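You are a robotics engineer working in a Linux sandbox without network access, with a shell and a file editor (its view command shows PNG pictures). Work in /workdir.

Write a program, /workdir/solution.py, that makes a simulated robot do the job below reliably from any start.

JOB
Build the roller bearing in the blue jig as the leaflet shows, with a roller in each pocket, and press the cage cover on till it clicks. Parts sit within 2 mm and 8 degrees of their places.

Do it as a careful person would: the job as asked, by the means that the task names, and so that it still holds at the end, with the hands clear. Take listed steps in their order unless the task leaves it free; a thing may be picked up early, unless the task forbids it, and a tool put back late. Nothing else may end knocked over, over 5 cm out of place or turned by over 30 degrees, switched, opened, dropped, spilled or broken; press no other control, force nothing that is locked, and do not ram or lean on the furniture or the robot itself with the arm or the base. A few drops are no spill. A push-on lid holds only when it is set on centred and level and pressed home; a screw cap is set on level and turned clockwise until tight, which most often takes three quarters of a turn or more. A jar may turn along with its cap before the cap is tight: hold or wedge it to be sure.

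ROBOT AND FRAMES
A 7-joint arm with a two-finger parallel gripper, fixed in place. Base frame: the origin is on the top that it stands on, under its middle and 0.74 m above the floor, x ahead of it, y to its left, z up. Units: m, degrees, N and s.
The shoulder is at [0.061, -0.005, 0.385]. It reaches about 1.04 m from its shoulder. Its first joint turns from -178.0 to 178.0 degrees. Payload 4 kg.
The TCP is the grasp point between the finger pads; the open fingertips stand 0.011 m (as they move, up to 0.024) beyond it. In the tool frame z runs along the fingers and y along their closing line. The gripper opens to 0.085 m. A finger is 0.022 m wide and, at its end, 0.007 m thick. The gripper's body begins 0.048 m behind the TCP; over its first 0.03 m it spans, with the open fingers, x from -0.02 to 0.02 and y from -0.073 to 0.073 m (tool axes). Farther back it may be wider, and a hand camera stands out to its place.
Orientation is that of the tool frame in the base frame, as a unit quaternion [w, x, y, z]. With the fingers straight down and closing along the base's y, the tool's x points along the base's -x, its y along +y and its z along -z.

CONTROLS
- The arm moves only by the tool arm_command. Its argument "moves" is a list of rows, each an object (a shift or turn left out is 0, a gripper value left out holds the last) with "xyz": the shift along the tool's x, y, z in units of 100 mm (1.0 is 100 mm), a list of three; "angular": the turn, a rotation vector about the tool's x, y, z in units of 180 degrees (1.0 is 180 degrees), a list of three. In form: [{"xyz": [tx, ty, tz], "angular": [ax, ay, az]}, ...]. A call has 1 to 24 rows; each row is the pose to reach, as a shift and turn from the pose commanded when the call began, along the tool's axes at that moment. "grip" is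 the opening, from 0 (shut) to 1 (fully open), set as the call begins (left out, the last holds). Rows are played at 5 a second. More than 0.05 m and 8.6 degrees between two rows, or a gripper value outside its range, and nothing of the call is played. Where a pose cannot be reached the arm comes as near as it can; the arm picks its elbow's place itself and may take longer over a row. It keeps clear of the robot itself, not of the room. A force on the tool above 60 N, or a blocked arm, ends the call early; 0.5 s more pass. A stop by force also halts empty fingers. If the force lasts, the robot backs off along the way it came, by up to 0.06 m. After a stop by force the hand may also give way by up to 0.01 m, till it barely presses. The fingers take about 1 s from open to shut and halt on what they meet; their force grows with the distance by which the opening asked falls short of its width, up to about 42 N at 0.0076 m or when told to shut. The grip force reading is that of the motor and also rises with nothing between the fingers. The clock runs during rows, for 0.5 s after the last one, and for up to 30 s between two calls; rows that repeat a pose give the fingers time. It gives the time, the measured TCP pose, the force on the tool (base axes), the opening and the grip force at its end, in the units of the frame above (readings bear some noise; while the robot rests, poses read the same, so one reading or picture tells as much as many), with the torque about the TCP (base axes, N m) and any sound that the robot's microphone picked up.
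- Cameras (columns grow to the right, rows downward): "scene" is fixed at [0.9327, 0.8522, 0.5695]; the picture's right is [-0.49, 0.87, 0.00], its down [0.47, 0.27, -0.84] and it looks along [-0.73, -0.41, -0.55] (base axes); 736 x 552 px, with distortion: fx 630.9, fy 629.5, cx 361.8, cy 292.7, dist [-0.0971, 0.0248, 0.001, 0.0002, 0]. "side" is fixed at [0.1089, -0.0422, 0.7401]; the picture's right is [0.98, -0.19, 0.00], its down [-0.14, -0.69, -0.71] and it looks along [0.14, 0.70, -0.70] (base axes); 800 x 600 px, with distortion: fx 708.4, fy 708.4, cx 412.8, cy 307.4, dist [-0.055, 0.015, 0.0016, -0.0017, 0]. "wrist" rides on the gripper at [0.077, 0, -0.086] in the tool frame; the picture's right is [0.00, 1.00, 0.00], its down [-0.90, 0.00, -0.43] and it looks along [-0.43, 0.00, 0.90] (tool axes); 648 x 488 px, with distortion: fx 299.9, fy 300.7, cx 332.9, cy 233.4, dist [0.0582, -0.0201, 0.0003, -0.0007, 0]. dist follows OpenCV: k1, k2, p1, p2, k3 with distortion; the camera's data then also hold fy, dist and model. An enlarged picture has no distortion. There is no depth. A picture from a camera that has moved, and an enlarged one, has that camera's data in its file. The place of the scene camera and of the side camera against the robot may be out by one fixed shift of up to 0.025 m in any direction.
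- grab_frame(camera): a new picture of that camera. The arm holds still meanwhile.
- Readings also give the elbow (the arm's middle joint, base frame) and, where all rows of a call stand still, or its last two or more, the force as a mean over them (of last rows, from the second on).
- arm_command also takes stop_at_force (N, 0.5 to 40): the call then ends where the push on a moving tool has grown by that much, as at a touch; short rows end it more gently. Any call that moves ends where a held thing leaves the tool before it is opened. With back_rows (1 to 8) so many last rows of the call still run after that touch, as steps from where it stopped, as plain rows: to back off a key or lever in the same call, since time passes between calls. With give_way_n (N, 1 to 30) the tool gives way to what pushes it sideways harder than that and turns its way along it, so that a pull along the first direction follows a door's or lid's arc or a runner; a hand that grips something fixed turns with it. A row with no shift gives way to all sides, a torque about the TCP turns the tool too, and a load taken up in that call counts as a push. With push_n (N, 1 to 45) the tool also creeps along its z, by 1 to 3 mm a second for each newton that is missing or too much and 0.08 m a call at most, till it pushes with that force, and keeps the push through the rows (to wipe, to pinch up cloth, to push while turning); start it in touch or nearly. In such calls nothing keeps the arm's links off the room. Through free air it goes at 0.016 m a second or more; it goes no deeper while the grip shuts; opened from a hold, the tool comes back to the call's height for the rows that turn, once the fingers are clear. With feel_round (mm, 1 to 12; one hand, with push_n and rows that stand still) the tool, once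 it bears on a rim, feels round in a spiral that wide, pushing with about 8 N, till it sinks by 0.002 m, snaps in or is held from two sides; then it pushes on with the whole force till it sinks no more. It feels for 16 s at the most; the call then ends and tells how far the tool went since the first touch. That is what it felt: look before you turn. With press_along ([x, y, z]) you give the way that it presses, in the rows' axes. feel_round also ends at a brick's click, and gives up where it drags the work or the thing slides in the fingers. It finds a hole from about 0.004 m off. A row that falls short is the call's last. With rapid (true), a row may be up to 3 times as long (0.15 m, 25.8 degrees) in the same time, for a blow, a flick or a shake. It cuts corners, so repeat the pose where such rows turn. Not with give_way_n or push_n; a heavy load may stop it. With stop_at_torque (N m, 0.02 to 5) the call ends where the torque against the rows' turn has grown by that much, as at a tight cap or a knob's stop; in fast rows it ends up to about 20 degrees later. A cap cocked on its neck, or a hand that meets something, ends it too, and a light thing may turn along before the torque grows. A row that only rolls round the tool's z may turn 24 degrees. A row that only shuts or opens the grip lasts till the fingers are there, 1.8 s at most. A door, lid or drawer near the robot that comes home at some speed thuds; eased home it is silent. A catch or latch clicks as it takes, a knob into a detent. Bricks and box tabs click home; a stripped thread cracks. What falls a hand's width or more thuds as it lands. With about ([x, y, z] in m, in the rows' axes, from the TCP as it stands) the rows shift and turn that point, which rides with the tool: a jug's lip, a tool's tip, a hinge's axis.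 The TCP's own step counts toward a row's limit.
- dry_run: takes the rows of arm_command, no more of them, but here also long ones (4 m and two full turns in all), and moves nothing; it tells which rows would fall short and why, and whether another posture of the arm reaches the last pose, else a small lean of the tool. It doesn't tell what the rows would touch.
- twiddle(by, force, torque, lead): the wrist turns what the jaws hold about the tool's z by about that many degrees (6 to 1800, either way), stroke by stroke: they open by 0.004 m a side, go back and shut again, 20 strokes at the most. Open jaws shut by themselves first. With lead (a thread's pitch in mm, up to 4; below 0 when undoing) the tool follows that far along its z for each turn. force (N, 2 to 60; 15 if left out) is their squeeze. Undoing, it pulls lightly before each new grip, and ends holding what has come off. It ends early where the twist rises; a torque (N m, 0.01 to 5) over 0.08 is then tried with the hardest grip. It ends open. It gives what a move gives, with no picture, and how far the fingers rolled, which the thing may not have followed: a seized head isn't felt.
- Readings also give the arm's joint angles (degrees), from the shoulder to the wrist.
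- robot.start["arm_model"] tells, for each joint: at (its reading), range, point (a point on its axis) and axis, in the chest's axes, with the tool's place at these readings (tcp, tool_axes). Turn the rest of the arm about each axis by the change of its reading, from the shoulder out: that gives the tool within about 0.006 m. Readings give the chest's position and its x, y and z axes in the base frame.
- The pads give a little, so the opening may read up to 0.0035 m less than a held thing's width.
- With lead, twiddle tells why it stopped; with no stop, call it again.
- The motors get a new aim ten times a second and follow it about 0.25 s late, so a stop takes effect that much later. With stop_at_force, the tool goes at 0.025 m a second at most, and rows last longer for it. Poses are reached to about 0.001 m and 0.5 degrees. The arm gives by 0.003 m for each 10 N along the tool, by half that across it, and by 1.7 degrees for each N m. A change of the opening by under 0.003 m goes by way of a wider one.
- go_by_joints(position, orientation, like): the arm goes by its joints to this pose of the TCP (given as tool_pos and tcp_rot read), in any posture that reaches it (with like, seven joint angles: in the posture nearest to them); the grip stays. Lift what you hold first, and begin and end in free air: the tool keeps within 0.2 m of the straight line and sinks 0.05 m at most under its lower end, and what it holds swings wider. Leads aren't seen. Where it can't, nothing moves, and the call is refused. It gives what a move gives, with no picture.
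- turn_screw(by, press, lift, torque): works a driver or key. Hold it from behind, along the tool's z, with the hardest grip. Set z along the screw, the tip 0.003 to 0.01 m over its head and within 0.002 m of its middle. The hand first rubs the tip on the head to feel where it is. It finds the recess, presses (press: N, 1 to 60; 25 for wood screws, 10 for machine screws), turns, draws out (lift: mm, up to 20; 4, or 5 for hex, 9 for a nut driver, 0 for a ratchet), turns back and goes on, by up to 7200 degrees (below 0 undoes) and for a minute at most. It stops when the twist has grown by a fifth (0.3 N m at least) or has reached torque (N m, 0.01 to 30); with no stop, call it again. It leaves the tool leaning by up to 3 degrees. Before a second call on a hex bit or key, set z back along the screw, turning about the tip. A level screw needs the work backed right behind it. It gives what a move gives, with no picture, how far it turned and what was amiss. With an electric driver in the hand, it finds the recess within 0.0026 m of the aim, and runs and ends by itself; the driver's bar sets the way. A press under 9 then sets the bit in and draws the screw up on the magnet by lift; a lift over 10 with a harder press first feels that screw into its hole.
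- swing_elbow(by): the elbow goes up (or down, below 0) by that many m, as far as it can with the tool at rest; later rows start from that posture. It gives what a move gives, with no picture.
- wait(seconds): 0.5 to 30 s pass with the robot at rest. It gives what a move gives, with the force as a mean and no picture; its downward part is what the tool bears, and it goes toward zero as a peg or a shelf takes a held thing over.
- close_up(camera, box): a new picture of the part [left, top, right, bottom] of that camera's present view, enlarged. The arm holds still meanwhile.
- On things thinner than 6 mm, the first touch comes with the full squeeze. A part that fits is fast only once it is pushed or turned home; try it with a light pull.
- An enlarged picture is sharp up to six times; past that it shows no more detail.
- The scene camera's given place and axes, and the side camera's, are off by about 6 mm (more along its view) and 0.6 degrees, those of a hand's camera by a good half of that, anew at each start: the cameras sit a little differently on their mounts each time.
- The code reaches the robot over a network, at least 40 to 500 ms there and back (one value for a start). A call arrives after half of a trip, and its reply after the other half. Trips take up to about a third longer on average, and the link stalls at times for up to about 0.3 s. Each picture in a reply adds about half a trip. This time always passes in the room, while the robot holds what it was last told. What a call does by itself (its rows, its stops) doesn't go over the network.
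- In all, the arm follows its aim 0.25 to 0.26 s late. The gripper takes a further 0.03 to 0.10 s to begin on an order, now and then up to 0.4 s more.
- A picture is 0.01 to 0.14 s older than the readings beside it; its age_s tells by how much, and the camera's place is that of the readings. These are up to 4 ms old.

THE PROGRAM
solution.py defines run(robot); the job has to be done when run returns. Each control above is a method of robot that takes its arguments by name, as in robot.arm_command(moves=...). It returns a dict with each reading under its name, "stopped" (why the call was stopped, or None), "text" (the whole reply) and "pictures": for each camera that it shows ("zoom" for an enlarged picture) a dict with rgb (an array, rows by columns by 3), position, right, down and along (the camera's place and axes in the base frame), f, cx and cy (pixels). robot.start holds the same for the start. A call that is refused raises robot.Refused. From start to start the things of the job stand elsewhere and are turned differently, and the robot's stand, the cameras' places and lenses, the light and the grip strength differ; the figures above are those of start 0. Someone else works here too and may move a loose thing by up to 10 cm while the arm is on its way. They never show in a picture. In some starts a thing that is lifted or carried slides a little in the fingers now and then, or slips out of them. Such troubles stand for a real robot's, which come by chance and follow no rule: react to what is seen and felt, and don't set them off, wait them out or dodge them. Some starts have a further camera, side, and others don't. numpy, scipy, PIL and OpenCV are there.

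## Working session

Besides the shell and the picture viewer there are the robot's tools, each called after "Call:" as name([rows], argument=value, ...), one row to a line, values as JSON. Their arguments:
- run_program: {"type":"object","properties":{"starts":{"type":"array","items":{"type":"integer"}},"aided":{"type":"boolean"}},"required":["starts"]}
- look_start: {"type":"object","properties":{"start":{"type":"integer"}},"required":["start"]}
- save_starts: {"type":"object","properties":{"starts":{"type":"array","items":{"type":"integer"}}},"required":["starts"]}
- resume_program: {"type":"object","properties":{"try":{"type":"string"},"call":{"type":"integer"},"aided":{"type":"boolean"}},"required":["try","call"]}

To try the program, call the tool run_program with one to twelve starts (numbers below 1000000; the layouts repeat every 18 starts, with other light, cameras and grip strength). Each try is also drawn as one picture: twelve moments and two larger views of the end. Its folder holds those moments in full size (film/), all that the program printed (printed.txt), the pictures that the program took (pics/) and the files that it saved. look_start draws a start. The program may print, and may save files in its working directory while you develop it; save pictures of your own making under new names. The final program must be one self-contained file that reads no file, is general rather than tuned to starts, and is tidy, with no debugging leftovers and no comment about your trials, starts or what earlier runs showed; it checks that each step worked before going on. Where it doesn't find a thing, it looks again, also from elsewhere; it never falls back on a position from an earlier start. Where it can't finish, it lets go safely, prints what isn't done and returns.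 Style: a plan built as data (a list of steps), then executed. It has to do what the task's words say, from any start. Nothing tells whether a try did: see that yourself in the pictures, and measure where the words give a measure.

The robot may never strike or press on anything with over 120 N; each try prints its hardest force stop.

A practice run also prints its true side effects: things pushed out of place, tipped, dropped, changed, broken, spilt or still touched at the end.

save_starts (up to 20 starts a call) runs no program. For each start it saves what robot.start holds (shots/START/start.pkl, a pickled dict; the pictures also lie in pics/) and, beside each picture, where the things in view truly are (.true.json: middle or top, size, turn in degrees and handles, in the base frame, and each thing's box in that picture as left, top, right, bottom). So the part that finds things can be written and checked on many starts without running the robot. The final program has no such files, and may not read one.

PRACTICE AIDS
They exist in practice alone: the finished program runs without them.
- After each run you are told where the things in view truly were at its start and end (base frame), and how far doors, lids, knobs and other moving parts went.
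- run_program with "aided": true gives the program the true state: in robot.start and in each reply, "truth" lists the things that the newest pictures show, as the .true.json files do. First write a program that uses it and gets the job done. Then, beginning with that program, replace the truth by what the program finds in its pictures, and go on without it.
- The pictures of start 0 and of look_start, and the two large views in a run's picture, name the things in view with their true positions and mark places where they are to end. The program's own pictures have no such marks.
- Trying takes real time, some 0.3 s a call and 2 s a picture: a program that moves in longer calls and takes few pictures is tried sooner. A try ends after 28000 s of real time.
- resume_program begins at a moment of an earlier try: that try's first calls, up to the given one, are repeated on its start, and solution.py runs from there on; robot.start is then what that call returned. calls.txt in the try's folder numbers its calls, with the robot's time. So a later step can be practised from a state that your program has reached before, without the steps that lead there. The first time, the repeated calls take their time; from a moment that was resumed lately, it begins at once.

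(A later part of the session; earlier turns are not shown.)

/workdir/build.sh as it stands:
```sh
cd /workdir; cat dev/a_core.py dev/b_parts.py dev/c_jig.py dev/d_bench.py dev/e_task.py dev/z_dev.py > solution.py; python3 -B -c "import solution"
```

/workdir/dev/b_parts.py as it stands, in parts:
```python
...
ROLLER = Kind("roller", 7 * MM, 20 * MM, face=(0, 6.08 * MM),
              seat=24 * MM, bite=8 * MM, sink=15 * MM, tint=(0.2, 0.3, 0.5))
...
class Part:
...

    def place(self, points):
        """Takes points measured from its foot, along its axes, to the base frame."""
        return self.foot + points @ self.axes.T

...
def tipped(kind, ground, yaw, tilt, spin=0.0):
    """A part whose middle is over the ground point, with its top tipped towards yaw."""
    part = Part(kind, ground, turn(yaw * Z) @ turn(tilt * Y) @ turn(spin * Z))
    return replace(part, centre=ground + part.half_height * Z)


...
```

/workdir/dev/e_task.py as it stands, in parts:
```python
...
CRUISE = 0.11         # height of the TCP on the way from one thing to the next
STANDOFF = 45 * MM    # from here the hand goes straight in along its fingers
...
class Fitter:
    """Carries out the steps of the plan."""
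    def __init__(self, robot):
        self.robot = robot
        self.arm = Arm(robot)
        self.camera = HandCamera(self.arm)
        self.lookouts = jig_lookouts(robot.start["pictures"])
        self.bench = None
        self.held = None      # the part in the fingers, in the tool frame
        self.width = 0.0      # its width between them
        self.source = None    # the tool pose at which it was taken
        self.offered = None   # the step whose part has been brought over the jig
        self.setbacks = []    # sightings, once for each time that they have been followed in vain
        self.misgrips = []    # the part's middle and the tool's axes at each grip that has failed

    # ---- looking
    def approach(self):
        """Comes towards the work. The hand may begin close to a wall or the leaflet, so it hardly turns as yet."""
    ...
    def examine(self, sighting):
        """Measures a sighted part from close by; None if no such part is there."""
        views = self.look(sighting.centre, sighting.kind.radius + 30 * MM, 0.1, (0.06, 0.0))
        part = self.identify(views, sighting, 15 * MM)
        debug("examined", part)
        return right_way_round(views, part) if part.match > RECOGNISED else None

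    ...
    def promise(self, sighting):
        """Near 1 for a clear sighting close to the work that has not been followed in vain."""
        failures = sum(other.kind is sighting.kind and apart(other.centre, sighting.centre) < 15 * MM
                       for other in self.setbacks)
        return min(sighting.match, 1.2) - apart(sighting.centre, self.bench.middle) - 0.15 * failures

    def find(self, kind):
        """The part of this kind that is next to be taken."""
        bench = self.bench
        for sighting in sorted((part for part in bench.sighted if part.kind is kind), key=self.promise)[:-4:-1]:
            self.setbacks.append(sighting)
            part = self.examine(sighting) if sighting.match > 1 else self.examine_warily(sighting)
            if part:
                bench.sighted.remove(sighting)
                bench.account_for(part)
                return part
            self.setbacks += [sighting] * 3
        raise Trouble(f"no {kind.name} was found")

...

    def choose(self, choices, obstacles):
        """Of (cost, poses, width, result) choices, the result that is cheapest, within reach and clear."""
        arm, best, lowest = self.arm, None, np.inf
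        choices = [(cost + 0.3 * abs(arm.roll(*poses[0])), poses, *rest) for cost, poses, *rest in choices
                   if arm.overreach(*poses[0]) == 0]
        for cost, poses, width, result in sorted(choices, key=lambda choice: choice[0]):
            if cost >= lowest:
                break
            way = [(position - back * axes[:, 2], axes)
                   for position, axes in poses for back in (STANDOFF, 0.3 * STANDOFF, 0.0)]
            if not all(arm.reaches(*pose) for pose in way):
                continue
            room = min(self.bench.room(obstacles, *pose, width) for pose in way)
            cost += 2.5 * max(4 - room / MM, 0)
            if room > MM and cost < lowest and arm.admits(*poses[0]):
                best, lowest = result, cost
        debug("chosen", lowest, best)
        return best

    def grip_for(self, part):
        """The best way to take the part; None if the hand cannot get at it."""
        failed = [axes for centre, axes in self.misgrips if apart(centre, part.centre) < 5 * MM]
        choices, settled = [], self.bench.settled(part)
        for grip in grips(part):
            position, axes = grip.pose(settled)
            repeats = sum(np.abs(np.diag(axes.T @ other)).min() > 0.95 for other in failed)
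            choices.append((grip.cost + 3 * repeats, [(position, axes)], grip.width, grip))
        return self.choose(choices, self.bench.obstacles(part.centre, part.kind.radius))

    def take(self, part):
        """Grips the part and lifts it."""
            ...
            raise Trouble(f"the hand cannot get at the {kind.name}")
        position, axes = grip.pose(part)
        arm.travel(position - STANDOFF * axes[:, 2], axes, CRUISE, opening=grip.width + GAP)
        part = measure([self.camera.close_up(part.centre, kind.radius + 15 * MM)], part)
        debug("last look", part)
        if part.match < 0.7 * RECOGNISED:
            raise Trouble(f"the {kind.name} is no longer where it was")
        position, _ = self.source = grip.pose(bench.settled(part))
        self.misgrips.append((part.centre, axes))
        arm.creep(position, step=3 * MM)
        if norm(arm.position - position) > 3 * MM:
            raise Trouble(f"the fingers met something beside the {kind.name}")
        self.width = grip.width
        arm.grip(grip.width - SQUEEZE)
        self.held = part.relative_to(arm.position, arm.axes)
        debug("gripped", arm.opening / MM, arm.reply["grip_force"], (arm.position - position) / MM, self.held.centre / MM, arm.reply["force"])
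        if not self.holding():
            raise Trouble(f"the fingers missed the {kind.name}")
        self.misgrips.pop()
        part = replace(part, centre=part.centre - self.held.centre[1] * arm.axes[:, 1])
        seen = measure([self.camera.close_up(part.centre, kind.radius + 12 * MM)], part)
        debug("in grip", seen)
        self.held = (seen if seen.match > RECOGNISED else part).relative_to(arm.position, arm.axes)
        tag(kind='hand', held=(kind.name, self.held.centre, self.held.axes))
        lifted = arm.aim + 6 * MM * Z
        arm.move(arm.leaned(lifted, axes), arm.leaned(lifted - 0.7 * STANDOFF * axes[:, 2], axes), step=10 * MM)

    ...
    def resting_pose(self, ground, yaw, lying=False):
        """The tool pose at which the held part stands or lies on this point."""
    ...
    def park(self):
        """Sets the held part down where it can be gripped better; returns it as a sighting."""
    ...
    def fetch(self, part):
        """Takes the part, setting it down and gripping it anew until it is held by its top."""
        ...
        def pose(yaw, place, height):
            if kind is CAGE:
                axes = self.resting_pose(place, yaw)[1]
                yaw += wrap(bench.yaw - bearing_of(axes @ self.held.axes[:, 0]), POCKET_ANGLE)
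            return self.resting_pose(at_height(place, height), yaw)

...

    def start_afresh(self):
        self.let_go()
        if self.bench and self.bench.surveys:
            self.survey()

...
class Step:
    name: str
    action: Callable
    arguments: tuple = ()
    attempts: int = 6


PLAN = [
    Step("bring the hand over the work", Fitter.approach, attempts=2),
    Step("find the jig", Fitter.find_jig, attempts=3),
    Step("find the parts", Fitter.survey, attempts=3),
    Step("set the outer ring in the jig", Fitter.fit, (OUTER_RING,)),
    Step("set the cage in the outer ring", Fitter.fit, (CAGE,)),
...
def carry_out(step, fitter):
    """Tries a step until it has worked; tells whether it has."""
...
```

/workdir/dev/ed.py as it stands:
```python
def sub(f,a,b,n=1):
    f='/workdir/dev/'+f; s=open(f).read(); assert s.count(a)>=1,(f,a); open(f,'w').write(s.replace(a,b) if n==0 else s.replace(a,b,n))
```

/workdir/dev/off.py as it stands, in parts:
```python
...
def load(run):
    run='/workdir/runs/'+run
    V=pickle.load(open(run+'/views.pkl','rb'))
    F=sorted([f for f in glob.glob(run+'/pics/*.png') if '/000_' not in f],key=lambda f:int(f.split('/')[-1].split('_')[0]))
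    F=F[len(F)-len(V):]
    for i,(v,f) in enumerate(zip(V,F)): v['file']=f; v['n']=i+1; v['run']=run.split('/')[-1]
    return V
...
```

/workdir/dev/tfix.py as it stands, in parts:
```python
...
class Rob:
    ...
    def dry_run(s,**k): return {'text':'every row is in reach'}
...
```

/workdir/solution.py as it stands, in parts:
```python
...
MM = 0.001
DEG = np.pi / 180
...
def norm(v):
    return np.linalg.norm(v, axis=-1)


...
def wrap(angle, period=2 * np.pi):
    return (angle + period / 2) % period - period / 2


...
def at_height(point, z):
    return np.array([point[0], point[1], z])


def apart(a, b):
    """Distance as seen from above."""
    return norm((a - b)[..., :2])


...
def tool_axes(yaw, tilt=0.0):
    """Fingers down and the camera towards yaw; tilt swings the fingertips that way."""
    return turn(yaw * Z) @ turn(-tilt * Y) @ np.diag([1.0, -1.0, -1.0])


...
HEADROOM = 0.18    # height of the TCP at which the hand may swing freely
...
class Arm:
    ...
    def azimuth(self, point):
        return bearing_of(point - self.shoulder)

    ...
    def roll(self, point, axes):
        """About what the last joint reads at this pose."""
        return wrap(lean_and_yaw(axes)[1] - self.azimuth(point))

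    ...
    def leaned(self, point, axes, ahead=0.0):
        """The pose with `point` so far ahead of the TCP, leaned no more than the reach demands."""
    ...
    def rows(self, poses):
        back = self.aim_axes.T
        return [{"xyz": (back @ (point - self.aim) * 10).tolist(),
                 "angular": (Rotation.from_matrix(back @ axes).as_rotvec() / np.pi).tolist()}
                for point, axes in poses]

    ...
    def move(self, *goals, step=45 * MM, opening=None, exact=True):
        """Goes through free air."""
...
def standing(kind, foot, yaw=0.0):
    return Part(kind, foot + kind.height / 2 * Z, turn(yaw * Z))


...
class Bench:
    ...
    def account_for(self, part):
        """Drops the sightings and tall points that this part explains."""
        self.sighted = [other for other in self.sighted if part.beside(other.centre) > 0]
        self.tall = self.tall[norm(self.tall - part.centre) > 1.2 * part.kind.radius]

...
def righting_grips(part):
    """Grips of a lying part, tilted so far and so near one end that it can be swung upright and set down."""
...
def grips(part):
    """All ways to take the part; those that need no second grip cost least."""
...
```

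View /workdir/runs/035_start1044/film.png

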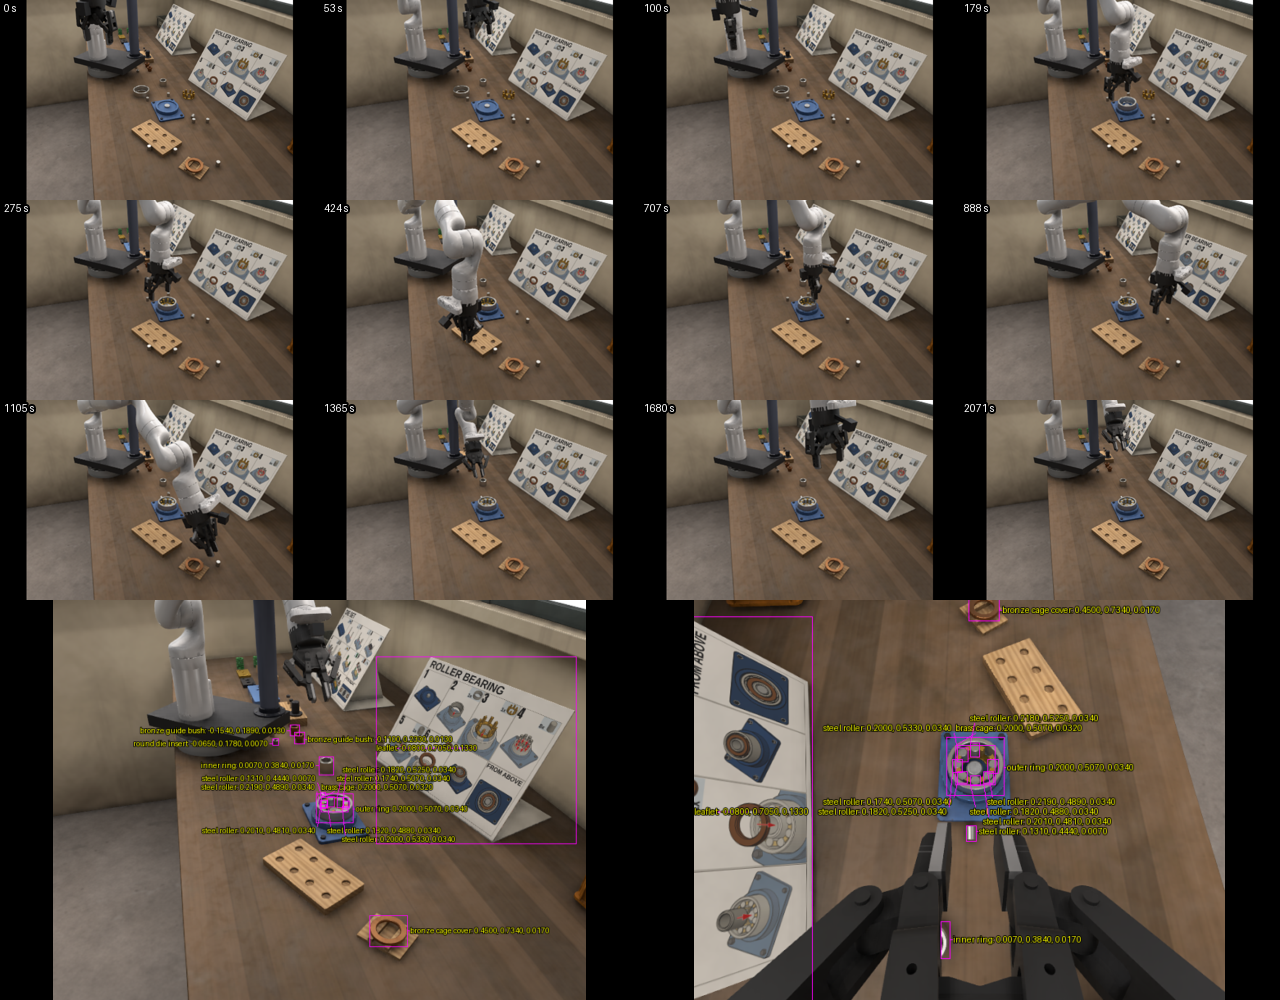

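```bash
cd /workdir/dev; python3 - <<'E'
from ed import sub
f='e_task.py'
sub(f,'''        self.misgrips = []    # the part's middle and the tool's axes at each grip that has failed
''','''        self.found = []       # the parts that have been made out from close by
        self.chosen = []      # the tool poses at which parts were to be taken, set down or fitted
        self.mishaps = []     # those of them with which an attempt has failed
''')
sub(f,'''        for sighting in sorted((part for part in bench.sighted if part.kind is kind), key=self.promise)[:-4:-1]:
''','''        sightings = sorted((part for part in bench.sighted if part.kind is kind), key=self.promise, reverse=True)
        # A part that was found before but could not be taken gets another turn when the rest come to nothing.
        for sighting in sightings[:3] + [rest for rest in sightings[3:] if any(map(rest.is_like, self.found))]:
''')
sub(f,'''                bench.sighted.remove(sighting)
''','''                self.found.append(part)
                bench.sighted.remove(sighting)
''')
sub(f,'''        failures = sum(other.kind is sighting.kind and apart(other.centre, sighting.centre) < 15 * MM
                       for other in self.setbacks)
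''','''        failures = sum(map(sighting.is_like, self.setbacks))
''')
sub('b_parts.py','''    def place(self, points):
''','''    def is_like(self, other):
        """Whether the other is of the same kind and at about the same place."""
        return other.kind is self.kind and apart(other.centre, self.centre) < 15 * MM

    def place(self, points):
''')
sub(f,'''    def choose(self, choices, obstacles):
''','''    def awkwardness(self, position, axes):
        """What a tool pose costs for twisting the wrist, and for being much like one that has failed."""
        repeats = sum(norm(position - point) < 50 * MM and np.abs(np.diag(axes.T @ other)).min() > 0.95
                      for point, other in self.mishaps)
        return 0.3 * abs(self.arm.roll(position, axes)) + 7 * repeats

    def choose(self, choices, obstacles):
''')
sub(f,'''        arm, best, lowest = self.arm, None, np.inf
        choices = [(cost + 0.3 * abs(arm.roll(*poses[0])), poses, *rest) for cost, poses, *rest in choices
''','''        arm, best, lowest = self.arm, None, np.inf
        choices = [(cost + self.awkwardness(*poses[0]), poses, *rest) for cost, poses, *rest in choices
''')
sub(f,'''                best, lowest = result, cost
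''','''                best, lowest = result, cost
                self.chosen.append(poses[0])
''')
sub(f,'''        failed = [axes for centre, axes in self.misgrips if apart(centre, part.centre) < 5 * MM]
        choices, settled = [], self.bench.settled(part)
        for grip in grips(part):
            position, axes = grip.pose(settled)
            repeats = sum(np.abs(np.diag(axes.T @ other)).min() > 0.95 for other in failed)
            choices.append((grip.cost + 3 * repeats, [(position, axes)], grip.width, grip))
''','''        settled = self.bench.settled(part)
        choices = [(grip.cost, [grip.pose(settled)], grip.width, grip) for grip in grips(part)]
''')
sub(f,'''        self.misgrips.append((part.centre, axes))
''','')
sub(f,'''        self.misgrips.pop()
''','')
sub(f,'''    def start_afresh(self):
''','''    def start_afresh(self):
        self.mishaps += self.chosen[-1:]
        self.chosen.clear()
''')
E
cd ..; sh build.sh; cat >> solution.py <<'E'

def _run(robot):
    f = Fitter(robot); arm = f.arm; f.approach()
    part = tipped(ROLLER, np.array([.1311, .4443, 0]), 46.1 * DEG, 90 * DEG)
    arm.move(arm.leaned(at_height(part.centre, 0.11), tool_axes(arm.azimuth(part.centre))))
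    for g in righting_grips(part):
        if g.tilt > 0 and abs(wrap(g.yaw - 0.8)) < 0.1:
            p, a = g.pose(part); s = p - STANDOFF * a[:, 2]
            for n, q in (("grip", p), ("standoff", s), ("cruise", at_height(s, CRUISE)), ("head", at_height(s, HEADROOM))):
                print(round(g.tilt / DEG), n, robot.dry_run(moves=arm.rows([(q, a)]))["text"][:330])
E
```

```text
(no output)
```

Call:
run_program(starts=[1044], aided=true)

```text
start 1044: the program ran to its end; ended at 13 s after 18 calls; force stops 0; side effects: none; picture: runs/036_start1044/film.png
truly, at the start (base frame, m): outer ring middle [0.136, 0.333, 0.014], turned -136.0 degrees; brass cage middle [0.046, 0.544, 0.012], turned 118.0 degrees; steel roller middle [0.092, 0.458, 0.01], turned -121.0 degrees; steel roller middle [0.176, 0.393, 0.01], turned 24.0 degrees; steel roller middle [0.226, 0.642, 0.01], turned -65.0 degrees; steel roller middle [0.198, 0.692, 0.01], turned -75.0 degrees; steel roller middle [0.447, 0.564, 0.01], turned 104.0 degrees; steel roller middle [0.416, 0.65, 0.01], turned 90.0 degrees; steel roller middle [0.195, 0.626, 0.007], turned -85.0 degrees; steel roller middle [0.401, 0.798, 0.01], turned 90.0 degrees; inner ring middle [0.007, 0.384, 0.017], turned 150.0 degrees; bronze cage cover middle [0.45, 0.734, 0.017], turned 81.0 degrees; drilled beech board middle [0.383, 0.555, 0.008], turned 71.0 degrees
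truly, at the end (base frame, m): outer ring middle [0.136, 0.333, 0.014], turned -136.0 degrees; brass cage middle [0.046, 0.544, 0.012], turned 118.0 degrees; steel roller middle [0.092, 0.458, 0.01], turned -121.0 degrees; steel roller middle [0.176, 0.393, 0.01], turned 24.0 degrees; steel roller middle [0.226, 0.642, 0.01], turned -65.0 degrees; steel roller middle [0.198, 0.692, 0.01], turned -75.0 degrees; steel roller middle [0.447, 0.564, 0.01], turned 104.0 degrees; steel roller middle [0.416, 0.65, 0.01], turned 90.0 degrees; steel roller middle [0.195, 0.626, 0.007], turned -85.0 degrees; steel roller middle [0.401, 0.798, 0.01], turned 90.0 degrees; inner ring middle [0.007, 0.384, 0.017], turned 150.0 degrees; bronze cage cover middle [0.45, 0.734, 0.017], turned 81.0 degrees; drilled beech board middle [0.383, 0.555, 0.008], turned 71.0 degrees; leaflet middle [-0.08, 0.705, 0.133], turned 58.0 degrees; bronze guide bush middle [-0.11, 0.233, 0.013], turned 45.0 degrees; round die insert middle [-0.065, 0.178, 0.007], turned 45.0 degrees
46 grip every row is in reach
46 standoff every row is in reach
46 cruise every row is in reach
46 head would fall short: row 1 (row 1: the arm would meet the robot's body; short by 0.006 m and 4.0 degrees; no clear posture reaches the last pose from here; it does with the tool turned by [3.0, -13.0, -8.0] degrees about the base axes)
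50 grip every row is in reach
50 standoff every row is in reach
50 cruise every row is in reach
50 head would fall short: row 1 (row 1: the arm would meet the robot's body; short by 0.009 m and 6.0 degrees; no clear posture reaches the last pose from here; it does with the tool turned by [3.0, -12.0, -8.0] degrees about the base axes)
54 grip every row is in reach
54 standoff would fall short: row 1 (row 1: the arm would meet the robot's body; short by 0.011 m and 8.0 degrees; no clear posture reaches the last pose from here; it does with the tool turned by [3.0, -12.0, -9.0] degrees about the base axes)
54 cruise would fall short: row 1 (row 1: the arm would meet the robot's body; short by 0.008 m and 9.0 degrees; no clear posture reaches the last pose from here; it does with the tool turned by [3.0, -12.0, -9.0] degrees about the base axes)
54 head would fall short: row 1 (row 1: the arm would meet the robot's body; short by 0.014 m and 10.0 degrees; no clear posture reaches the last pose from here; it does with the tool turned by [3.0, -12.0, -9.0] degrees about the base axes)
```

```bash
cd /workdir/dev; sed -i 's/    attempts: int = 6/    attempts: int = 8/' e_task.py; python3 - <<'E'
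import pickle
p=pickle.load(open('/workdir/runs/035_start1044/log.pkl','rb'))[0][2]['tool_pos']; print(p)
open('exp9.txt','w').write(f'''
# ---- experiment: a roller laid down in front of the post, then the whole job
_whole = _run
def _run(robot):
    if norm(np.array(robot.start['tool_pos']) - {p}) > 2 * MM: return _whole(robot)
    f = Fitter(robot); arm = f.arm
    for step in PLAN[:3]: carry_out(step, f)
    part = f.examine(standing(ROLLER, np.array([.195, .626, 0])))
    f.grip_for = lambda part: min((g for g in grips(part) if g.tilt == 0 and g.width < .015 and abs(wrap(g.yaw)) < 1), key=lambda g: g.cost)
    f.take(part); del f.grip_for
    spot = np.array([.1311, .4443, 0])
    f.parking_choices = lambda lying: [(0, [f.resting_pose(spot, 46 * DEG, True)], f.width, (spot, 46 * DEG))]
    part = f.park(); del f.parking_choices
    print("set up", part.centre, part.axis)
    f.start_afresh()
    def get(f):
        p = f.examine(part); f.bench.account_for(p); f.fetch(p)
    print("fetched", carry_out(Step("fetch", get), f)); carry_out(PLAN[-1], f)
''')
E
cd ..; sh build.sh; cat dev/exp9.txt >> solution.py; python3 -B -c "import solution"
```

```text
[0.4074, 0.3594, 0.3542]
```

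Call:
run_program(starts=[1044,1020,1024,1026,1027,1028,1029,1035,1037,1039,1043,1045])

```text
start 1044: the program ran to its end; ended at 347 s after 234 calls; force stops 0; side effects: none; picture: runs/037_start1044/film.png
truly, at the start (base frame, m): outer ring middle [0.136, 0.333, 0.014], turned -136.0 degrees; brass cage middle [0.046, 0.544, 0.012], turned 118.0 degrees; steel roller middle [0.092, 0.458, 0.01], turned -121.0 degrees; steel roller middle [0.176, 0.393, 0.01], turned 24.0 degrees; steel roller middle [0.226, 0.642, 0.01], turned -65.0 degrees; steel roller middle [0.198, 0.692, 0.01], turned -75.0 degrees; steel roller middle [0.447, 0.564, 0.01], turned 104.0 degrees; steel roller middle [0.416, 0.65, 0.01], turned 90.0 degrees; steel roller middle [0.195, 0.626, 0.007], turned -85.0 degrees; steel roller middle [0.401, 0.798, 0.01], turned 90.0 degrees; inner ring middle [0.007, 0.384, 0.017], turned 150.0 degrees; bronze cage cover middle [0.45, 0.734, 0.017], turned 81.0 degrees; drilled beech board middle [0.383, 0.555, 0.008], turned 71.0 degrees
truly, at the end (base frame, m): outer ring middle [0.136, 0.333, 0.014], turned -136.0 degrees; brass cage middle [0.046, 0.544, 0.012], turned 118.0 degrees; steel roller middle [0.092, 0.458, 0.01], turned -121.0 degrees; steel roller middle [0.176, 0.393, 0.01], turned 24.0 degrees; steel roller middle [0.226, 0.642, 0.01], turned -65.0 degrees; steel roller middle [0.198, 0.692, 0.01], turned -75.0 degrees; steel roller middle [0.447, 0.564, 0.01], turned 104.0 degrees; steel roller middle [0.416, 0.65, 0.01], turned 90.0 degrees; steel roller middle [0.137, 0.616, 0.01], turned 75.0 degrees; steel roller middle [0.401, 0.798, 0.01], turned 90.0 degrees; inner ring middle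 [0.007, 0.384, 0.017], turned 150.0 degrees; bronze cage cover middle [0.45, 0.734, 0.017], turned 81.0 degrees; leaflet middle [-0.08, 0.705, 0.133], turned 58.0 degrees; drilled beech board middle [0.383, 0.555, 0.008], turned 71.0 degrees; ribbed beech block middle [0.45, 0.734, 0.007], turned 81.0 degrees
set up [0.13 0.45 0.01] [0.7  0.72 0.01]
fetched True

start 1020: the program ran to its end; ended at 817 s after 602 calls; force stops 0; side effects: none; picture: runs/037_start1020/film.png
truly, at the start (base frame, m): outer ring middle [0.104, 0.319, 0.014], turned -52.0 degrees; brass cage middle [0.258, 0.36, 0.012], turned -109.0 degrees; steel roller middle [0.246, 0.196, 0.018], turned -3.0 degrees; steel roller middle [0.589, 0.116, 0.01], turned 59.0 degrees; steel roller middle [0.554, 0.221, 0.01], turned -27.0 degrees; steel roller middle [0.765, 0.24, 0.01], turned -143.0 degrees; steel roller middle [0.735, 0.19, 0.01], turned 21.0 degrees; steel roller middle [0.428, 0.105, 0.01], turned -174.0 degrees; steel roller middle [0.677, 0.142, 0.01], turned 33.0 degrees; steel roller middle [0.62, 0.32, 0.01], turned -120.0 degrees; inner ring middle [0.344, 0.109, 0.017], turned -150.0 degrees; bronze cage cover middle [0.655, 0.243, 0.017], turned 26.0 degrees; drilled beech board middle [0.493, 0.27, 0.008], turned 8.0 degrees; ribbed beech block middle [0.655, 0.243, 0.007], turned 26.0 degrees
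truly, at the end (base frame, m): outer ring middle [0.3, 0.217, 0.034], turned -104.0 degrees; brass cage middle [0.3, 0.217, 0.032], turned -136.0 degrees; steel roller middle [0.3, 0.191, 0.034], turned 55.0 degrees; steel roller middle [0.318, 0.199, 0.034], turned -7.0 degrees; steel roller middle [0.281, 0.198, 0.034], turned -81.0 degrees; steel roller middle [0.281, 0.236, 0.034], turned -36.0 degrees; steel roller middle [0.3, 0.243, 0.034], turned 103.0 degrees; steel roller middle [0.273, 0.217, 0.034], turned 169.0 degrees; steel roller middle [0.319, 0.235, 0.034], turned 56.0 degrees; steel roller middle [0.326, 0.217, 0.034], turned -145.0 degrees; inner ring middle [0.3, 0.217, 0.037], turned -144.0 degrees; bronze cage cover middle [0.3, 0.217, 0.047], turned 98.0 degrees; drilled beech board middle [0.493, 0.27, 0.008], turned 8.0 degrees; leaflet middle [0.268, 0.569, 0.133], turned -3.0 degrees; ribbed beech block middle [0.655, 0.244, 0.007], turned 26.0 degrees
The bearing is built.

start 1024: the program ran to its end; ended at 783 s after 715 calls; force stops 0; side effects: none; picture: runs/037_start1024/film.png
truly, at the start (base frame, m): outer ring middle [0.61, 0.345, 0.014], turned -57.0 degrees; brass cage middle [0.346, 0.226, 0.012], turned -147.0 degrees; steel roller middle [0.693, 0.124, 0.01], turned -157.0 degrees; steel roller middle [0.538, 0.11, 0.01], turned 42.0 degrees; steel roller middle [0.861, 0.258, 0.01], turned 8.0 degrees; steel roller middle [0.751, 0.135, 0.01], turned 17.0 degrees; steel roller middle [0.414, 0.334, 0.01], turned -173.0 degrees; steel roller middle [0.531, 0.269, 0.018], turned 101.0 degrees; steel roller middle [0.529, 0.347, 0.01], turned 149.0 degrees; steel roller middle [0.558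, 0.195, 0.018], turned -31.0 degrees; inner ring middle [0.384, 0.023, 0.017], turned 132.0 degrees; bronze cage cover middle [0.764, 0.324, 0.017], turned -4.0 degrees; drilled beech board middle [0.71, 0.212, 0.008], turned 0.0 degrees
truly, at the end (base frame, m): outer ring middle [0.5, 0.217, 0.034], turned -57.0 degrees; brass cage middle [0.5, 0.217, 0.032], turned -136.0 degrees; steel roller middle [0.5, 0.191, 0.034], turned -80.0 degrees; steel roller middle [0.481, 0.199, 0.034], turned 79.0 degrees; steel roller middle [0.482, 0.237, 0.034], turned -76.0 degrees; steel roller middle [0.519, 0.235, 0.034], turned 48.0 degrees; steel roller middle [0.501, 0.244, 0.034], turned -122.0 degrees; steel roller middle [0.474, 0.218, 0.034], turned 36.0 degrees; steel roller middle [0.526, 0.217, 0.034], turned 110.0 degrees; steel roller middle [0.518, 0.199, 0.034], turned -57.0 degrees; inner ring middle [0.5, 0.217, 0.037], turned 153.0 degrees; bronze cage cover middle [0.5, 0.217, 0.047], turned -40.0 degrees; drilled beech board middle [0.71, 0.212, 0.008], turned 0.0 degrees; leaflet middle [0.497, 0.547, 0.133], turned 9.0 degrees; ribbed beech block middle [0.764, 0.324, 0.007], turned -4.0 degrees
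put a roller in pocket 4: the roller is no longer where it was
The bearing is built.

start 1026: the program ran to its end; ended at 1006 s after 689 calls; force stops 0; side effects: none; picture: runs/037_start1026/film.png
truly, at the start (base frame, m): outer ring middle [0.136, 0.333, 0.014], turned -136.0 degrees; brass cage middle [0.046, 0.544, 0.012], turned 118.0 degrees; steel roller middle [0.092, 0.458, 0.01], turned -121.0 degrees; steel roller middle [0.176, 0.393, 0.01], turned 24.0 degrees; steel roller middle [0.226, 0.642, 0.01], turned -65.0 degrees; steel roller middle [0.198, 0.692, 0.01], turned -75.0 degrees; steel roller middle [0.447, 0.564, 0.01], turned 104.0 degrees; steel roller middle [0.416, 0.65, 0.01], turned 90.0 degrees; steel roller middle [0.195, 0.626, 0.007], turned -85.0 degrees; steel roller middle [0.401, 0.798, 0.01], turned 90.0 degrees; inner ring middle [0.007, 0.384, 0.017], turned 150.0 degrees; bronze cage cover middle [0.45, 0.734, 0.017], turned 81.0 degrees; leaflet middle [-0.08, 0.705, 0.133], turned 58.0 degrees; bronze guide bush middle [-0.11, 0.233, 0.013], turned 45.0 degrees; bronze guide bush middle [-0.154, 0.189, 0.013], turned 45.0 degrees; round die insert middle [-0.065, 0.178, 0.007], turned 45.0 degrees
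truly, at the end (base frame, m): outer ring middle [0.2, 0.507, 0.034], turned -121.0 degrees; brass cage middle [0.2, 0.507, 0.032], turned 135.0 degrees; steel roller middle [0.218, 0.489, 0.034], turned -82.0 degrees; steel roller middle [0.182, 0.489, 0.034], turned -17.0 degrees; steel roller middle [0.218, 0.526, 0.034], turned -103.0 degrees; steel roller middle [0.2, 0.481, 0.034], turned -72.0 degrees; steel roller middle [0.181, 0.525, 0.034], turned -99.0 degrees; steel roller middle [0.174, 0.507, 0.034], turned 23.0 degrees; steel roller middle [0.2, 0.533, 0.034], turned -77.0 degrees; steel roller middle [0.226, 0.507, 0.034], turned 35.0 degrees; inner ring middle [0.2, 0.507, 0.037], turned 141.0 degrees; bronze cage cover middle [0.2, 0.507, 0.047], turned 154.0 degrees; drilled beech board middle [0.383, 0.555, 0.008], turned 71.0 degrees; leaflet middle [-0.08, 0.705, 0.133], turned 58.0 degrees; ribbed beech block middle [0.45, 0.734, 0.007], turned 81.0 degrees
The bearing is built.

start 1027: the program ran to its end; ended at 845 s after 735 calls; force stops 0; side effects: none; picture: runs/037_start1027/film.png
truly, at the start (base frame, m): outer ring middle [0.362, -0.042, 0.014], turned 50.0 degrees; brass cage middle [0.115, -0.231, 0.012], turned 0.0 degrees; steel roller middle [0.3, -0.267, 0.01], turned 74.0 degrees; steel roller middle [0.446, -0.225, 0.018], turned -124.0 degrees; steel roller middle [0.363, -0.14, 0.018], turned -21.0 degrees; steel roller middle [0.512, -0.252, 0.01], turned -155.0 degrees; steel roller middle [0.26, -0.173, 0.01], turned 61.0 degrees; steel roller middle [0.271, -0.21, 0.01], turned 29.0 degrees; steel roller middle [0.834, -0.226, 0.01], turned 25.0 degrees; steel roller middle [0.587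, -0.099, 0.01], turned 20.0 degrees; inner ring middle [0.368, -0.32, 0.017], turned -148.0 degrees; bronze cage cover middle [0.77, -0.182, 0.017], turned 1.0 degrees; round die insert middle [-0.02, -0.228, 0.007], turned 0.0 degrees; bronze guide bush middle [-0.013, -0.158, 0.013], turned 0.0 degrees; round die insert middle [-0.075, -0.228, 0.007], turned 0.0 degrees; bronze guide bush middle [-0.075, -0.158, 0.013], turned 0.0 degrees
truly, at the end (base frame, m): outer ring middle [0.4, -0.183, 0.034], turned 28.0 degrees; brass cage middle [0.4, -0.183, 0.032], turned 90.0 degrees; steel roller middle [0.426, -0.183, 0.034], turned 127.0 degrees; steel roller middle [0.381, -0.201, 0.034], turned -36.0 degrees; steel roller middle [0.418, -0.201, 0.034], turned -13.0 degrees; steel roller middle [0.374, -0.182, 0.034], turned 170.0 degrees; steel roller middle [0.4, -0.157, 0.034], turned 13.0 degrees; steel roller middle [0.418, -0.165, 0.034], turned 126.0 degrees; steel roller middle [0.382, -0.164, 0.034], turned -14.0 degrees; steel roller middle [0.4, -0.209, 0.034], turned -55.0 degrees; inner ring middle [0.4, -0.183, 0.037], turned -104.0 degrees; bronze cage cover middle [0.4, -0.183, 0.047], turned 72.0 degrees; drilled beech board middle [0.61, -0.188, 0.008], turned 0.0 degrees; leaflet middle [0.46, 0.162, 0.133], turned -9.0 degrees; ribbed beech block middle [0.77, -0.182, 0.007], turned 1.0 degrees
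set the cage in the outer ring: stopped in row 1: the held thing left the tool
The bearing is built.

start 1028: the program ran to its end; ended at 862 s after 670 calls; force stops 0; side effects: none; picture: runs/037_start1028/film.png
truly, at the start (base frame, m): outer ring middle [0.627, 0.338, 0.014], turned 70.0 degrees; brass cage middle [0.335, 0.101, 0.012], turned -57.0 degrees; steel roller middle [0.448, 0.251, 0.018], turned -108.0 degrees; steel roller middle [0.473, 0.335, 0.01], turned 77.0 degrees; steel roller middle [0.474, 0.166, 0.018], turned -107.0 degrees; steel roller middle [0.512, 0.31, 0.01], turned 124.0 degrees; steel roller middle [0.443, 0.32, 0.01], turned -76.0 degrees; steel roller middle [0.411, 0.36, 0.01], turned -128.0 degrees; steel roller middle [0.663, 0.121, 0.01], turned 102.0 degrees; steel roller middle [0.611, 0.137, 0.01], turned 38.0 degrees; inner ring middle [0.375, 0.267, 0.017], turned 13.0 degrees; bronze cage cover middle [0.883, 0.156, 0.017], turned -16.0 degrees; leaflet middle [0.451, 0.516, 0.133], turned -1.0 degrees; drilled beech board middle [0.71, 0.212, 0.008], turned 0.0 degrees; bronze guide bush middle [0.087, 0.242, 0.013], turned 0.0 degrees
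truly, at the end (base frame, m): outer ring middle [0.5, 0.217, 0.034], turned 70.0 degrees; brass cage middle [0.5, 0.217, 0.032], turned -44.0 degrees; steel roller middle [0.526, 0.218, 0.034], turned -79.0 degrees; steel roller middle [0.518, 0.236, 0.034], turned 76.0 degrees; steel roller middle [0.519, 0.199, 0.034], turned 146.0 degrees; steel roller middle [0.501, 0.192, 0.034], turned 175.0 degrees; steel roller middle [0.5, 0.243, 0.034], turned -25.0 degrees; steel roller middle [0.481, 0.235, 0.034], turned 147.0 degrees; steel roller middle [0.482, 0.199, 0.034], turned 124.0 degrees; steel roller middle [0.474, 0.217, 0.034], turned 34.0 degrees; inner ring middle [0.5, 0.217, 0.037], turned -29.0 degrees; bronze cage cover middle [0.5, 0.217, 0.047], turned 30.0 degrees; drilled beech board middle [0.71, 0.212, 0.008], turned 0.0 degrees; leaflet middle [0.451, 0.516, 0.133], turned -1.0 degrees
set the inner ring between the rollers: stopped in row 4: the held thing left the tool
The bearing is built.

start 1029: the program ran to its end; ended at 921 s after 668 calls; force stops 0; side effects: none; picture: runs/037_start1029/film.png
truly, at the start (base frame, m): outer ring middle [0.168, -0.326, 0.014], turned -104.0 degrees; brass cage middle [0.306, -0.363, 0.012], turned -115.0 degrees; steel roller middle [0.628, -0.328, 0.01], turned -96.0 degrees; steel roller middle [0.571, -0.164, 0.01], turned -97.0 degrees; steel roller middle [0.48, -0.186, 0.01], turned 9.0 degrees; steel roller middle [0.29, -0.211, 0.018], turned 68.0 degrees; steel roller middle [0.427, -0.356, 0.01], turned -26.0 degrees; steel roller middle [0.586, -0.105, 0.01], turned -25.0 degrees; steel roller middle [0.779, -0.222, 0.01], turned -83.0 degrees; steel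 roller middle [0.434, -0.288, 0.01], turned -156.0 degrees; inner ring middle [0.208, -0.076, 0.017], turned 29.0 degrees; bronze cage cover middle [0.727, -0.175, 0.017], turned -2.0 degrees; leaflet middle [0.348, 0.134, 0.133], turned 11.0 degrees; ribbed beech block middle [0.727, -0.175, 0.007], turned -2.0 degrees; drilled beech board middle [0.563, -0.25, 0.008], turned -4.0 degrees; small orange bin middle [0.79, 0.182, 0.05], turned 4.0 degrees
truly, at the end (base frame, m): outer ring middle [0.35, -0.233, 0.034], turned -67.0 degrees; brass cage middle [0.35, -0.233, 0.032], turned -90.0 degrees; steel roller middle [0.35, -0.207, 0.034], turned -167.0 degrees; steel roller middle [0.368, -0.251, 0.034], turned -124.0 degrees; steel roller middle [0.331, -0.251, 0.034], turned 139.0 degrees; steel roller middle [0.376, -0.233, 0.034], turned 102.0 degrees; steel roller middle [0.35, -0.259, 0.034], turned -75.0 degrees; steel roller middle [0.368, -0.215, 0.034], turned 39.0 degrees; steel roller middle [0.332, -0.214, 0.034], turned -96.0 degrees; steel roller middle [0.324, -0.233, 0.034], turned -125.0 degrees; inner ring middle [0.35, -0.233, 0.037], turned 19.0 degrees; bronze cage cover middle [0.35, -0.233, 0.047], turned 42.0 degrees; drilled beech board middle [0.563, -0.25, 0.008], turned -4.0 degrees; leaflet middle [0.348, 0.134, 0.133], turned 11.0 degrees
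The bearing is built.

start 1035: the program ran to its end; ended at 894 s after 644 calls; force stops 0; side effects: none; picture: runs/037_start1035/film.png
truly, at the start (base frame, m): outer ring middle [0.289, -0.406, 0.014], turned 123.0 degrees; brass cage middle [0.264, -0.029, 0.012], turned -139.0 degrees; steel roller middle [0.439, -0.199, 0.01], turned -25.0 degrees; steel roller middle [0.616, -0.301, 0.01], turned 149.0 degrees; steel roller middle [0.373, -0.258, 0.01], turned 133.0 degrees; steel roller middle [0.671, -0.139, 0.01], turned -172.0 degrees; steel roller middle [0.354, -0.104, 0.01], turned -91.0 degrees; steel roller middle [0.556, -0.317, 0.01], turned 153.0 degrees; steel roller middle [0.759, -0.121, 0.01], turned -91.0 degrees; steel roller middle [0.485, -0.042, 0.01], turned -175.0 degrees; inner ring middle [0.275, -0.301, 0.017], turned 161.0 degrees; bronze cage cover middle [0.745, -0.288, 0.017], turned -8.0 degrees; leaflet middle [0.364, 0.156, 0.133], turned 1.0 degrees; drilled beech board middle [0.564, -0.159, 0.008], turned -5.0 degrees; small orange bin middle [0.79, 0.232, 0.05], turned 4.0 degrees
truly, at the end (base frame, m): outer ring middle [0.35, -0.183, 0.034], turned 154.0 degrees; brass cage middle [0.35, -0.183, 0.032], turned 180.0 degrees; steel roller middle [0.323, -0.183, 0.034], turned 14.0 degrees; steel roller middle [0.368, -0.165, 0.034], turned -137.0 degrees; steel roller middle [0.331, -0.201, 0.034], turned -148.0 degrees; steel roller middle [0.35, -0.157, 0.034], turned 98.0 degrees; steel roller middle [0.349, -0.209, 0.034], turned -170.0 degrees; steel roller middle [0.376, -0.183, 0.034], turned -170.0 degrees; steel roller middle [0.331, -0.164, 0.034], turned -120.0 degrees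; steel roller middle [0.368, -0.202, 0.034], turned 144.0 degrees; inner ring middle [0.35, -0.183, 0.037], turned -177.0 degrees; bronze cage cover middle [0.35, -0.183, 0.047], turned 44.0 degrees; drilled beech board middle [0.564, -0.159, 0.008], turned -5.0 degrees; leaflet middle [0.364, 0.156, 0.133], turned 1.0 degrees
The bearing is built.

start 1037: the program ran to its end; ended at 828 s after 666 calls; force stops 0; side effects: none; picture: runs/037_start1037/film.png
truly, at the start (base frame, m): outer ring middle [0.401, -0.097, 0.014], turned 35.0 degrees; brass cage middle [0.225, -0.093, 0.012], turned -75.0 degrees; steel roller middle [0.652, -0.139, 0.01], turned -104.0 degrees; steel roller middle [0.608, -0.351, 0.01], turned 61.0 degrees; steel roller middle [0.455, -0.212, 0.018], turned -115.0 degrees; steel roller middle [0.537, -0.146, 0.01], turned 166.0 degrees; steel roller middle [0.817, -0.17, 0.01], turned -50.0 degrees; steel roller middle [0.633, -0.3, 0.01], turned -153.0 degrees; steel roller middle [0.712, -0.164, 0.01], turned 8.0 degrees; steel roller middle [0.362, -0.326, 0.01], turned 178.0 degrees; inner ring middle [0.193, -0.224, 0.017], turned -133.0 degrees; bronze cage cover middle [0.759, -0.36, 0.017], turned 25.0 degrees; drilled beech board middle [0.61, -0.238, 0.008], turned 0.0 degrees; leaflet middle [0.376, 0.12, 0.133], turned -14.0 degrees
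truly, at the end (base frame, m): outer ring middle [0.4, -0.233, 0.034], turned 22.0 degrees; brass cage middle [0.4, -0.233, 0.032], turned -90.0 degrees; steel roller middle [0.419, -0.214, 0.034], turned -32.0 degrees; steel roller middle [0.418, -0.251, 0.034], turned 47.0 degrees; steel roller middle [0.374, -0.233, 0.034], turned -122.0 degrees; steel roller middle [0.382, -0.251, 0.034], turned -133.0 degrees; steel roller middle [0.382, -0.214, 0.034], turned -78.0 degrees; steel roller middle [0.4, -0.259, 0.034], turned -144.0 degrees; steel roller middle [0.4, -0.206, 0.034], turned -71.0 degrees; steel roller middle [0.426, -0.233, 0.034], turned -145.0 degrees; inner ring middle [0.4, -0.233, 0.037], turned -104.0 degrees; bronze cage cover middle [0.4, -0.233, 0.047], turned 40.0 degrees; drilled beech board middle [0.61, -0.238, 0.008], turned 0.0 degrees; leaflet middle [0.376, 0.12, 0.133], turned -14.0 degrees
The bearing is built.

start 1039: the program ran to its end; ended at 943 s after 670 calls; force stops 0; side effects: none; picture: runs/037_start1039/film.png
truly, at the start (base frame, m): outer ring middle [0.338, -0.373, 0.014], turned -67.0 degrees; brass cage middle [0.453, -0.11, 0.012], turned -120.0 degrees; steel roller middle [0.556, -0.163, 0.01], turned -165.0 degrees; steel roller middle [0.539, -0.322, 0.01], turned 130.0 degrees; steel roller middle [0.68, -0.299, 0.01], turned 77.0 degrees; steel roller middle [0.618, -0.161, 0.01], turned 151.0 degrees; steel roller middle [0.282, -0.151, 0.01], turned 46.0 degrees; steel roller middle [0.8, -0.32, 0.01], turned -48.0 degrees; steel roller middle [0.297, -0.188, 0.01], turned 78.0 degrees; steel roller middle [0.357, -0.12, 0.01], turned 36.0 degrees; inner ring middle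 [0.191, -0.244, 0.017], turned 109.0 degrees; bronze cage cover middle [0.794, -0.144, 0.017], turned 13.0 degrees; drilled beech board middle [0.61, -0.238, 0.008], turned 0.0 degrees
truly, at the end (base frame, m): outer ring middle [0.4, -0.233, 0.034], turned -40.0 degrees; brass cage middle [0.4, -0.233, 0.032], turned -90.0 degrees; steel roller middle [0.374, -0.233, 0.034], turned -145.0 degrees; steel roller middle [0.382, -0.251, 0.034], turned -150.0 degrees; steel roller middle [0.419, -0.251, 0.034], turned 124.0 degrees; steel roller middle [0.4, -0.259, 0.034], turned 81.0 degrees; steel roller middle [0.4, -0.206, 0.034], turned -8.0 degrees; steel roller middle [0.381, -0.214, 0.034], turned -80.0 degrees; steel roller middle [0.418, -0.214, 0.034], turned 163.0 degrees; steel roller middle [0.426, -0.233, 0.034], turned 54.0 degrees; inner ring middle [0.4, -0.233, 0.037], turned 108.0 degrees; bronze cage cover middle [0.4, -0.233, 0.047], turned 12.0 degrees; drilled beech board middle [0.61, -0.238, 0.008], turned 0.0 degrees; leaflet middle [0.399, 0.112, 0.133], turned 6.0 degrees
set the outer ring in the jig: stopped in row 7: the held thing left the tool
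The bearing is built.

start 1043: the program ran to its end; ended at 816 s after 629 calls; force stops 0; side effects: none; picture: runs/037_start1043/film.png
truly, at the start (base frame, m): outer ring middle [0.34, -0.356, 0.014], turned 61.0 degrees; brass cage middle [0.296, -0.194, 0.012], turned -74.0 degrees; steel roller middle [0.703, -0.269, 0.01], turned 41.0 degrees; steel roller middle [0.89, -0.245, 0.01], turned -116.0 degrees; steel roller middle [0.424, -0.347, 0.01], turned -107.0 degrees; steel roller middle [0.704, -0.359, 0.01], turned -75.0 degrees; steel roller middle [0.417, -0.16, 0.01], turned 119.0 degrees; steel roller middle [0.435, -0.123, 0.01], turned -141.0 degrees; steel roller middle [0.45, -0.301, 0.01], turned 74.0 degrees; steel roller middle [0.559, -0.173, 0.01], turned -36.0 degrees; inner ring middle [0.173, -0.35, 0.017], turned 51.0 degrees; bronze cage cover middle [0.771, -0.374, 0.017], turned 0.0 degrees
truly, at the end (base frame, m): outer ring middle [0.45, -0.233, 0.034], turned 83.0 degrees; brass cage middle [0.45, -0.233, 0.032], turned -91.0 degrees; steel roller middle [0.449, -0.259, 0.034], turned 36.0 degrees; steel roller middle [0.432, -0.214, 0.034], turned -150.0 degrees; steel roller middle [0.468, -0.215, 0.034], turned -8.0 degrees; steel roller middle [0.45, -0.207, 0.034], turned -136.0 degrees; steel roller middle [0.468, -0.251, 0.034], turned 105.0 degrees; steel roller middle [0.476, -0.233, 0.034], turned -126.0 degrees; steel roller middle [0.431, -0.251, 0.034], turned -173.0 degrees; steel roller middle [0.424, -0.232, 0.034], turned -20.0 degrees; inner ring middle [0.45, -0.233, 0.037], turned 95.0 degrees; bronze cage cover middle [0.45, -0.233, 0.047], turned 38.0 degrees; leaflet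 middle [0.418, 0.032, 0.133], turned -2.0 degrees; drilled beech board middle [0.668, -0.215, 0.008], turned 2.0 degrees; ribbed beech block middle [0.771, -0.374, 0.007], turned 0.0 degrees
The bearing is built.

start 1045: the program ran to its end; ended at 1329 s after 928 calls; force stops 0; side effects: none; picture: runs/037_start1045/film.png
truly, at the start (base frame, m): outer ring middle [0.362, -0.042, 0.014], turned 50.0 degrees; brass cage middle [0.115, -0.231, 0.012], turned 0.0 degrees; steel roller middle [0.3, -0.267, 0.01], turned 74.0 degrees; steel roller middle [0.446, -0.225, 0.018], turned -124.0 degrees; steel roller middle [0.363, -0.14, 0.018], turned -21.0 degrees; steel roller middle [0.512, -0.252, 0.01], turned -155.0 degrees; steel roller middle [0.26, -0.173, 0.01], turned 61.0 degrees; steel roller middle [0.271, -0.21, 0.01], turned 29.0 degrees; steel roller middle [0.834, -0.226, 0.01], turned 25.0 degrees; steel roller middle [0.587, -0.099, 0.01], turned 20.0 degrees; inner ring middle [0.368, -0.32, 0.017], turned -148.0 degrees; bronze cage cover middle [0.77, -0.182, 0.017], turned 1.0 degrees; leaflet middle [0.46, 0.162, 0.133], turned -9.0 degrees
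truly, at the end (base frame, m): outer ring middle [0.4, -0.183, 0.034], turned 28.0 degrees; brass cage middle [0.4, -0.183, 0.032], turned 90.0 degrees; steel roller middle [0.4, -0.157, 0.034], turned 40.0 degrees; steel roller middle [0.381, -0.201, 0.034], turned -35.0 degrees; steel roller middle [0.419, -0.201, 0.034], turned -11.0 degrees; steel roller middle [0.374, -0.183, 0.034], turned 171.0 degrees; steel roller middle [0.418, -0.164, 0.034], turned 33.0 degrees; steel roller middle [0.426, -0.182, 0.034], turned 82.0 degrees; steel roller middle [0.382, -0.165, 0.034], turned -11.0 degrees; steel roller middle [0.4, -0.209, 0.034], turned -54.0 degrees; inner ring middle [0.4, -0.183, 0.037], turned -104.0 degrees; bronze cage cover middle [0.4, -0.183, 0.047], turned 39.0 degrees; drilled beech board middle [0.61, -0.188, 0.008], turned 0.0 degrees; leaflet middle [0.46, 0.162, 0.133], turned -9.0 degrees; ribbed beech block middle [0.77, -0.182, 0.007], turned 1.0 degrees
set the cage in the outer ring: stopped in row 1: the held thing left the tool
put a roller in pocket 5: the roller is no longer where it was
put a roller in pocket 6: stopped in row 11: the held thing left the tool
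The bearing is built.
```

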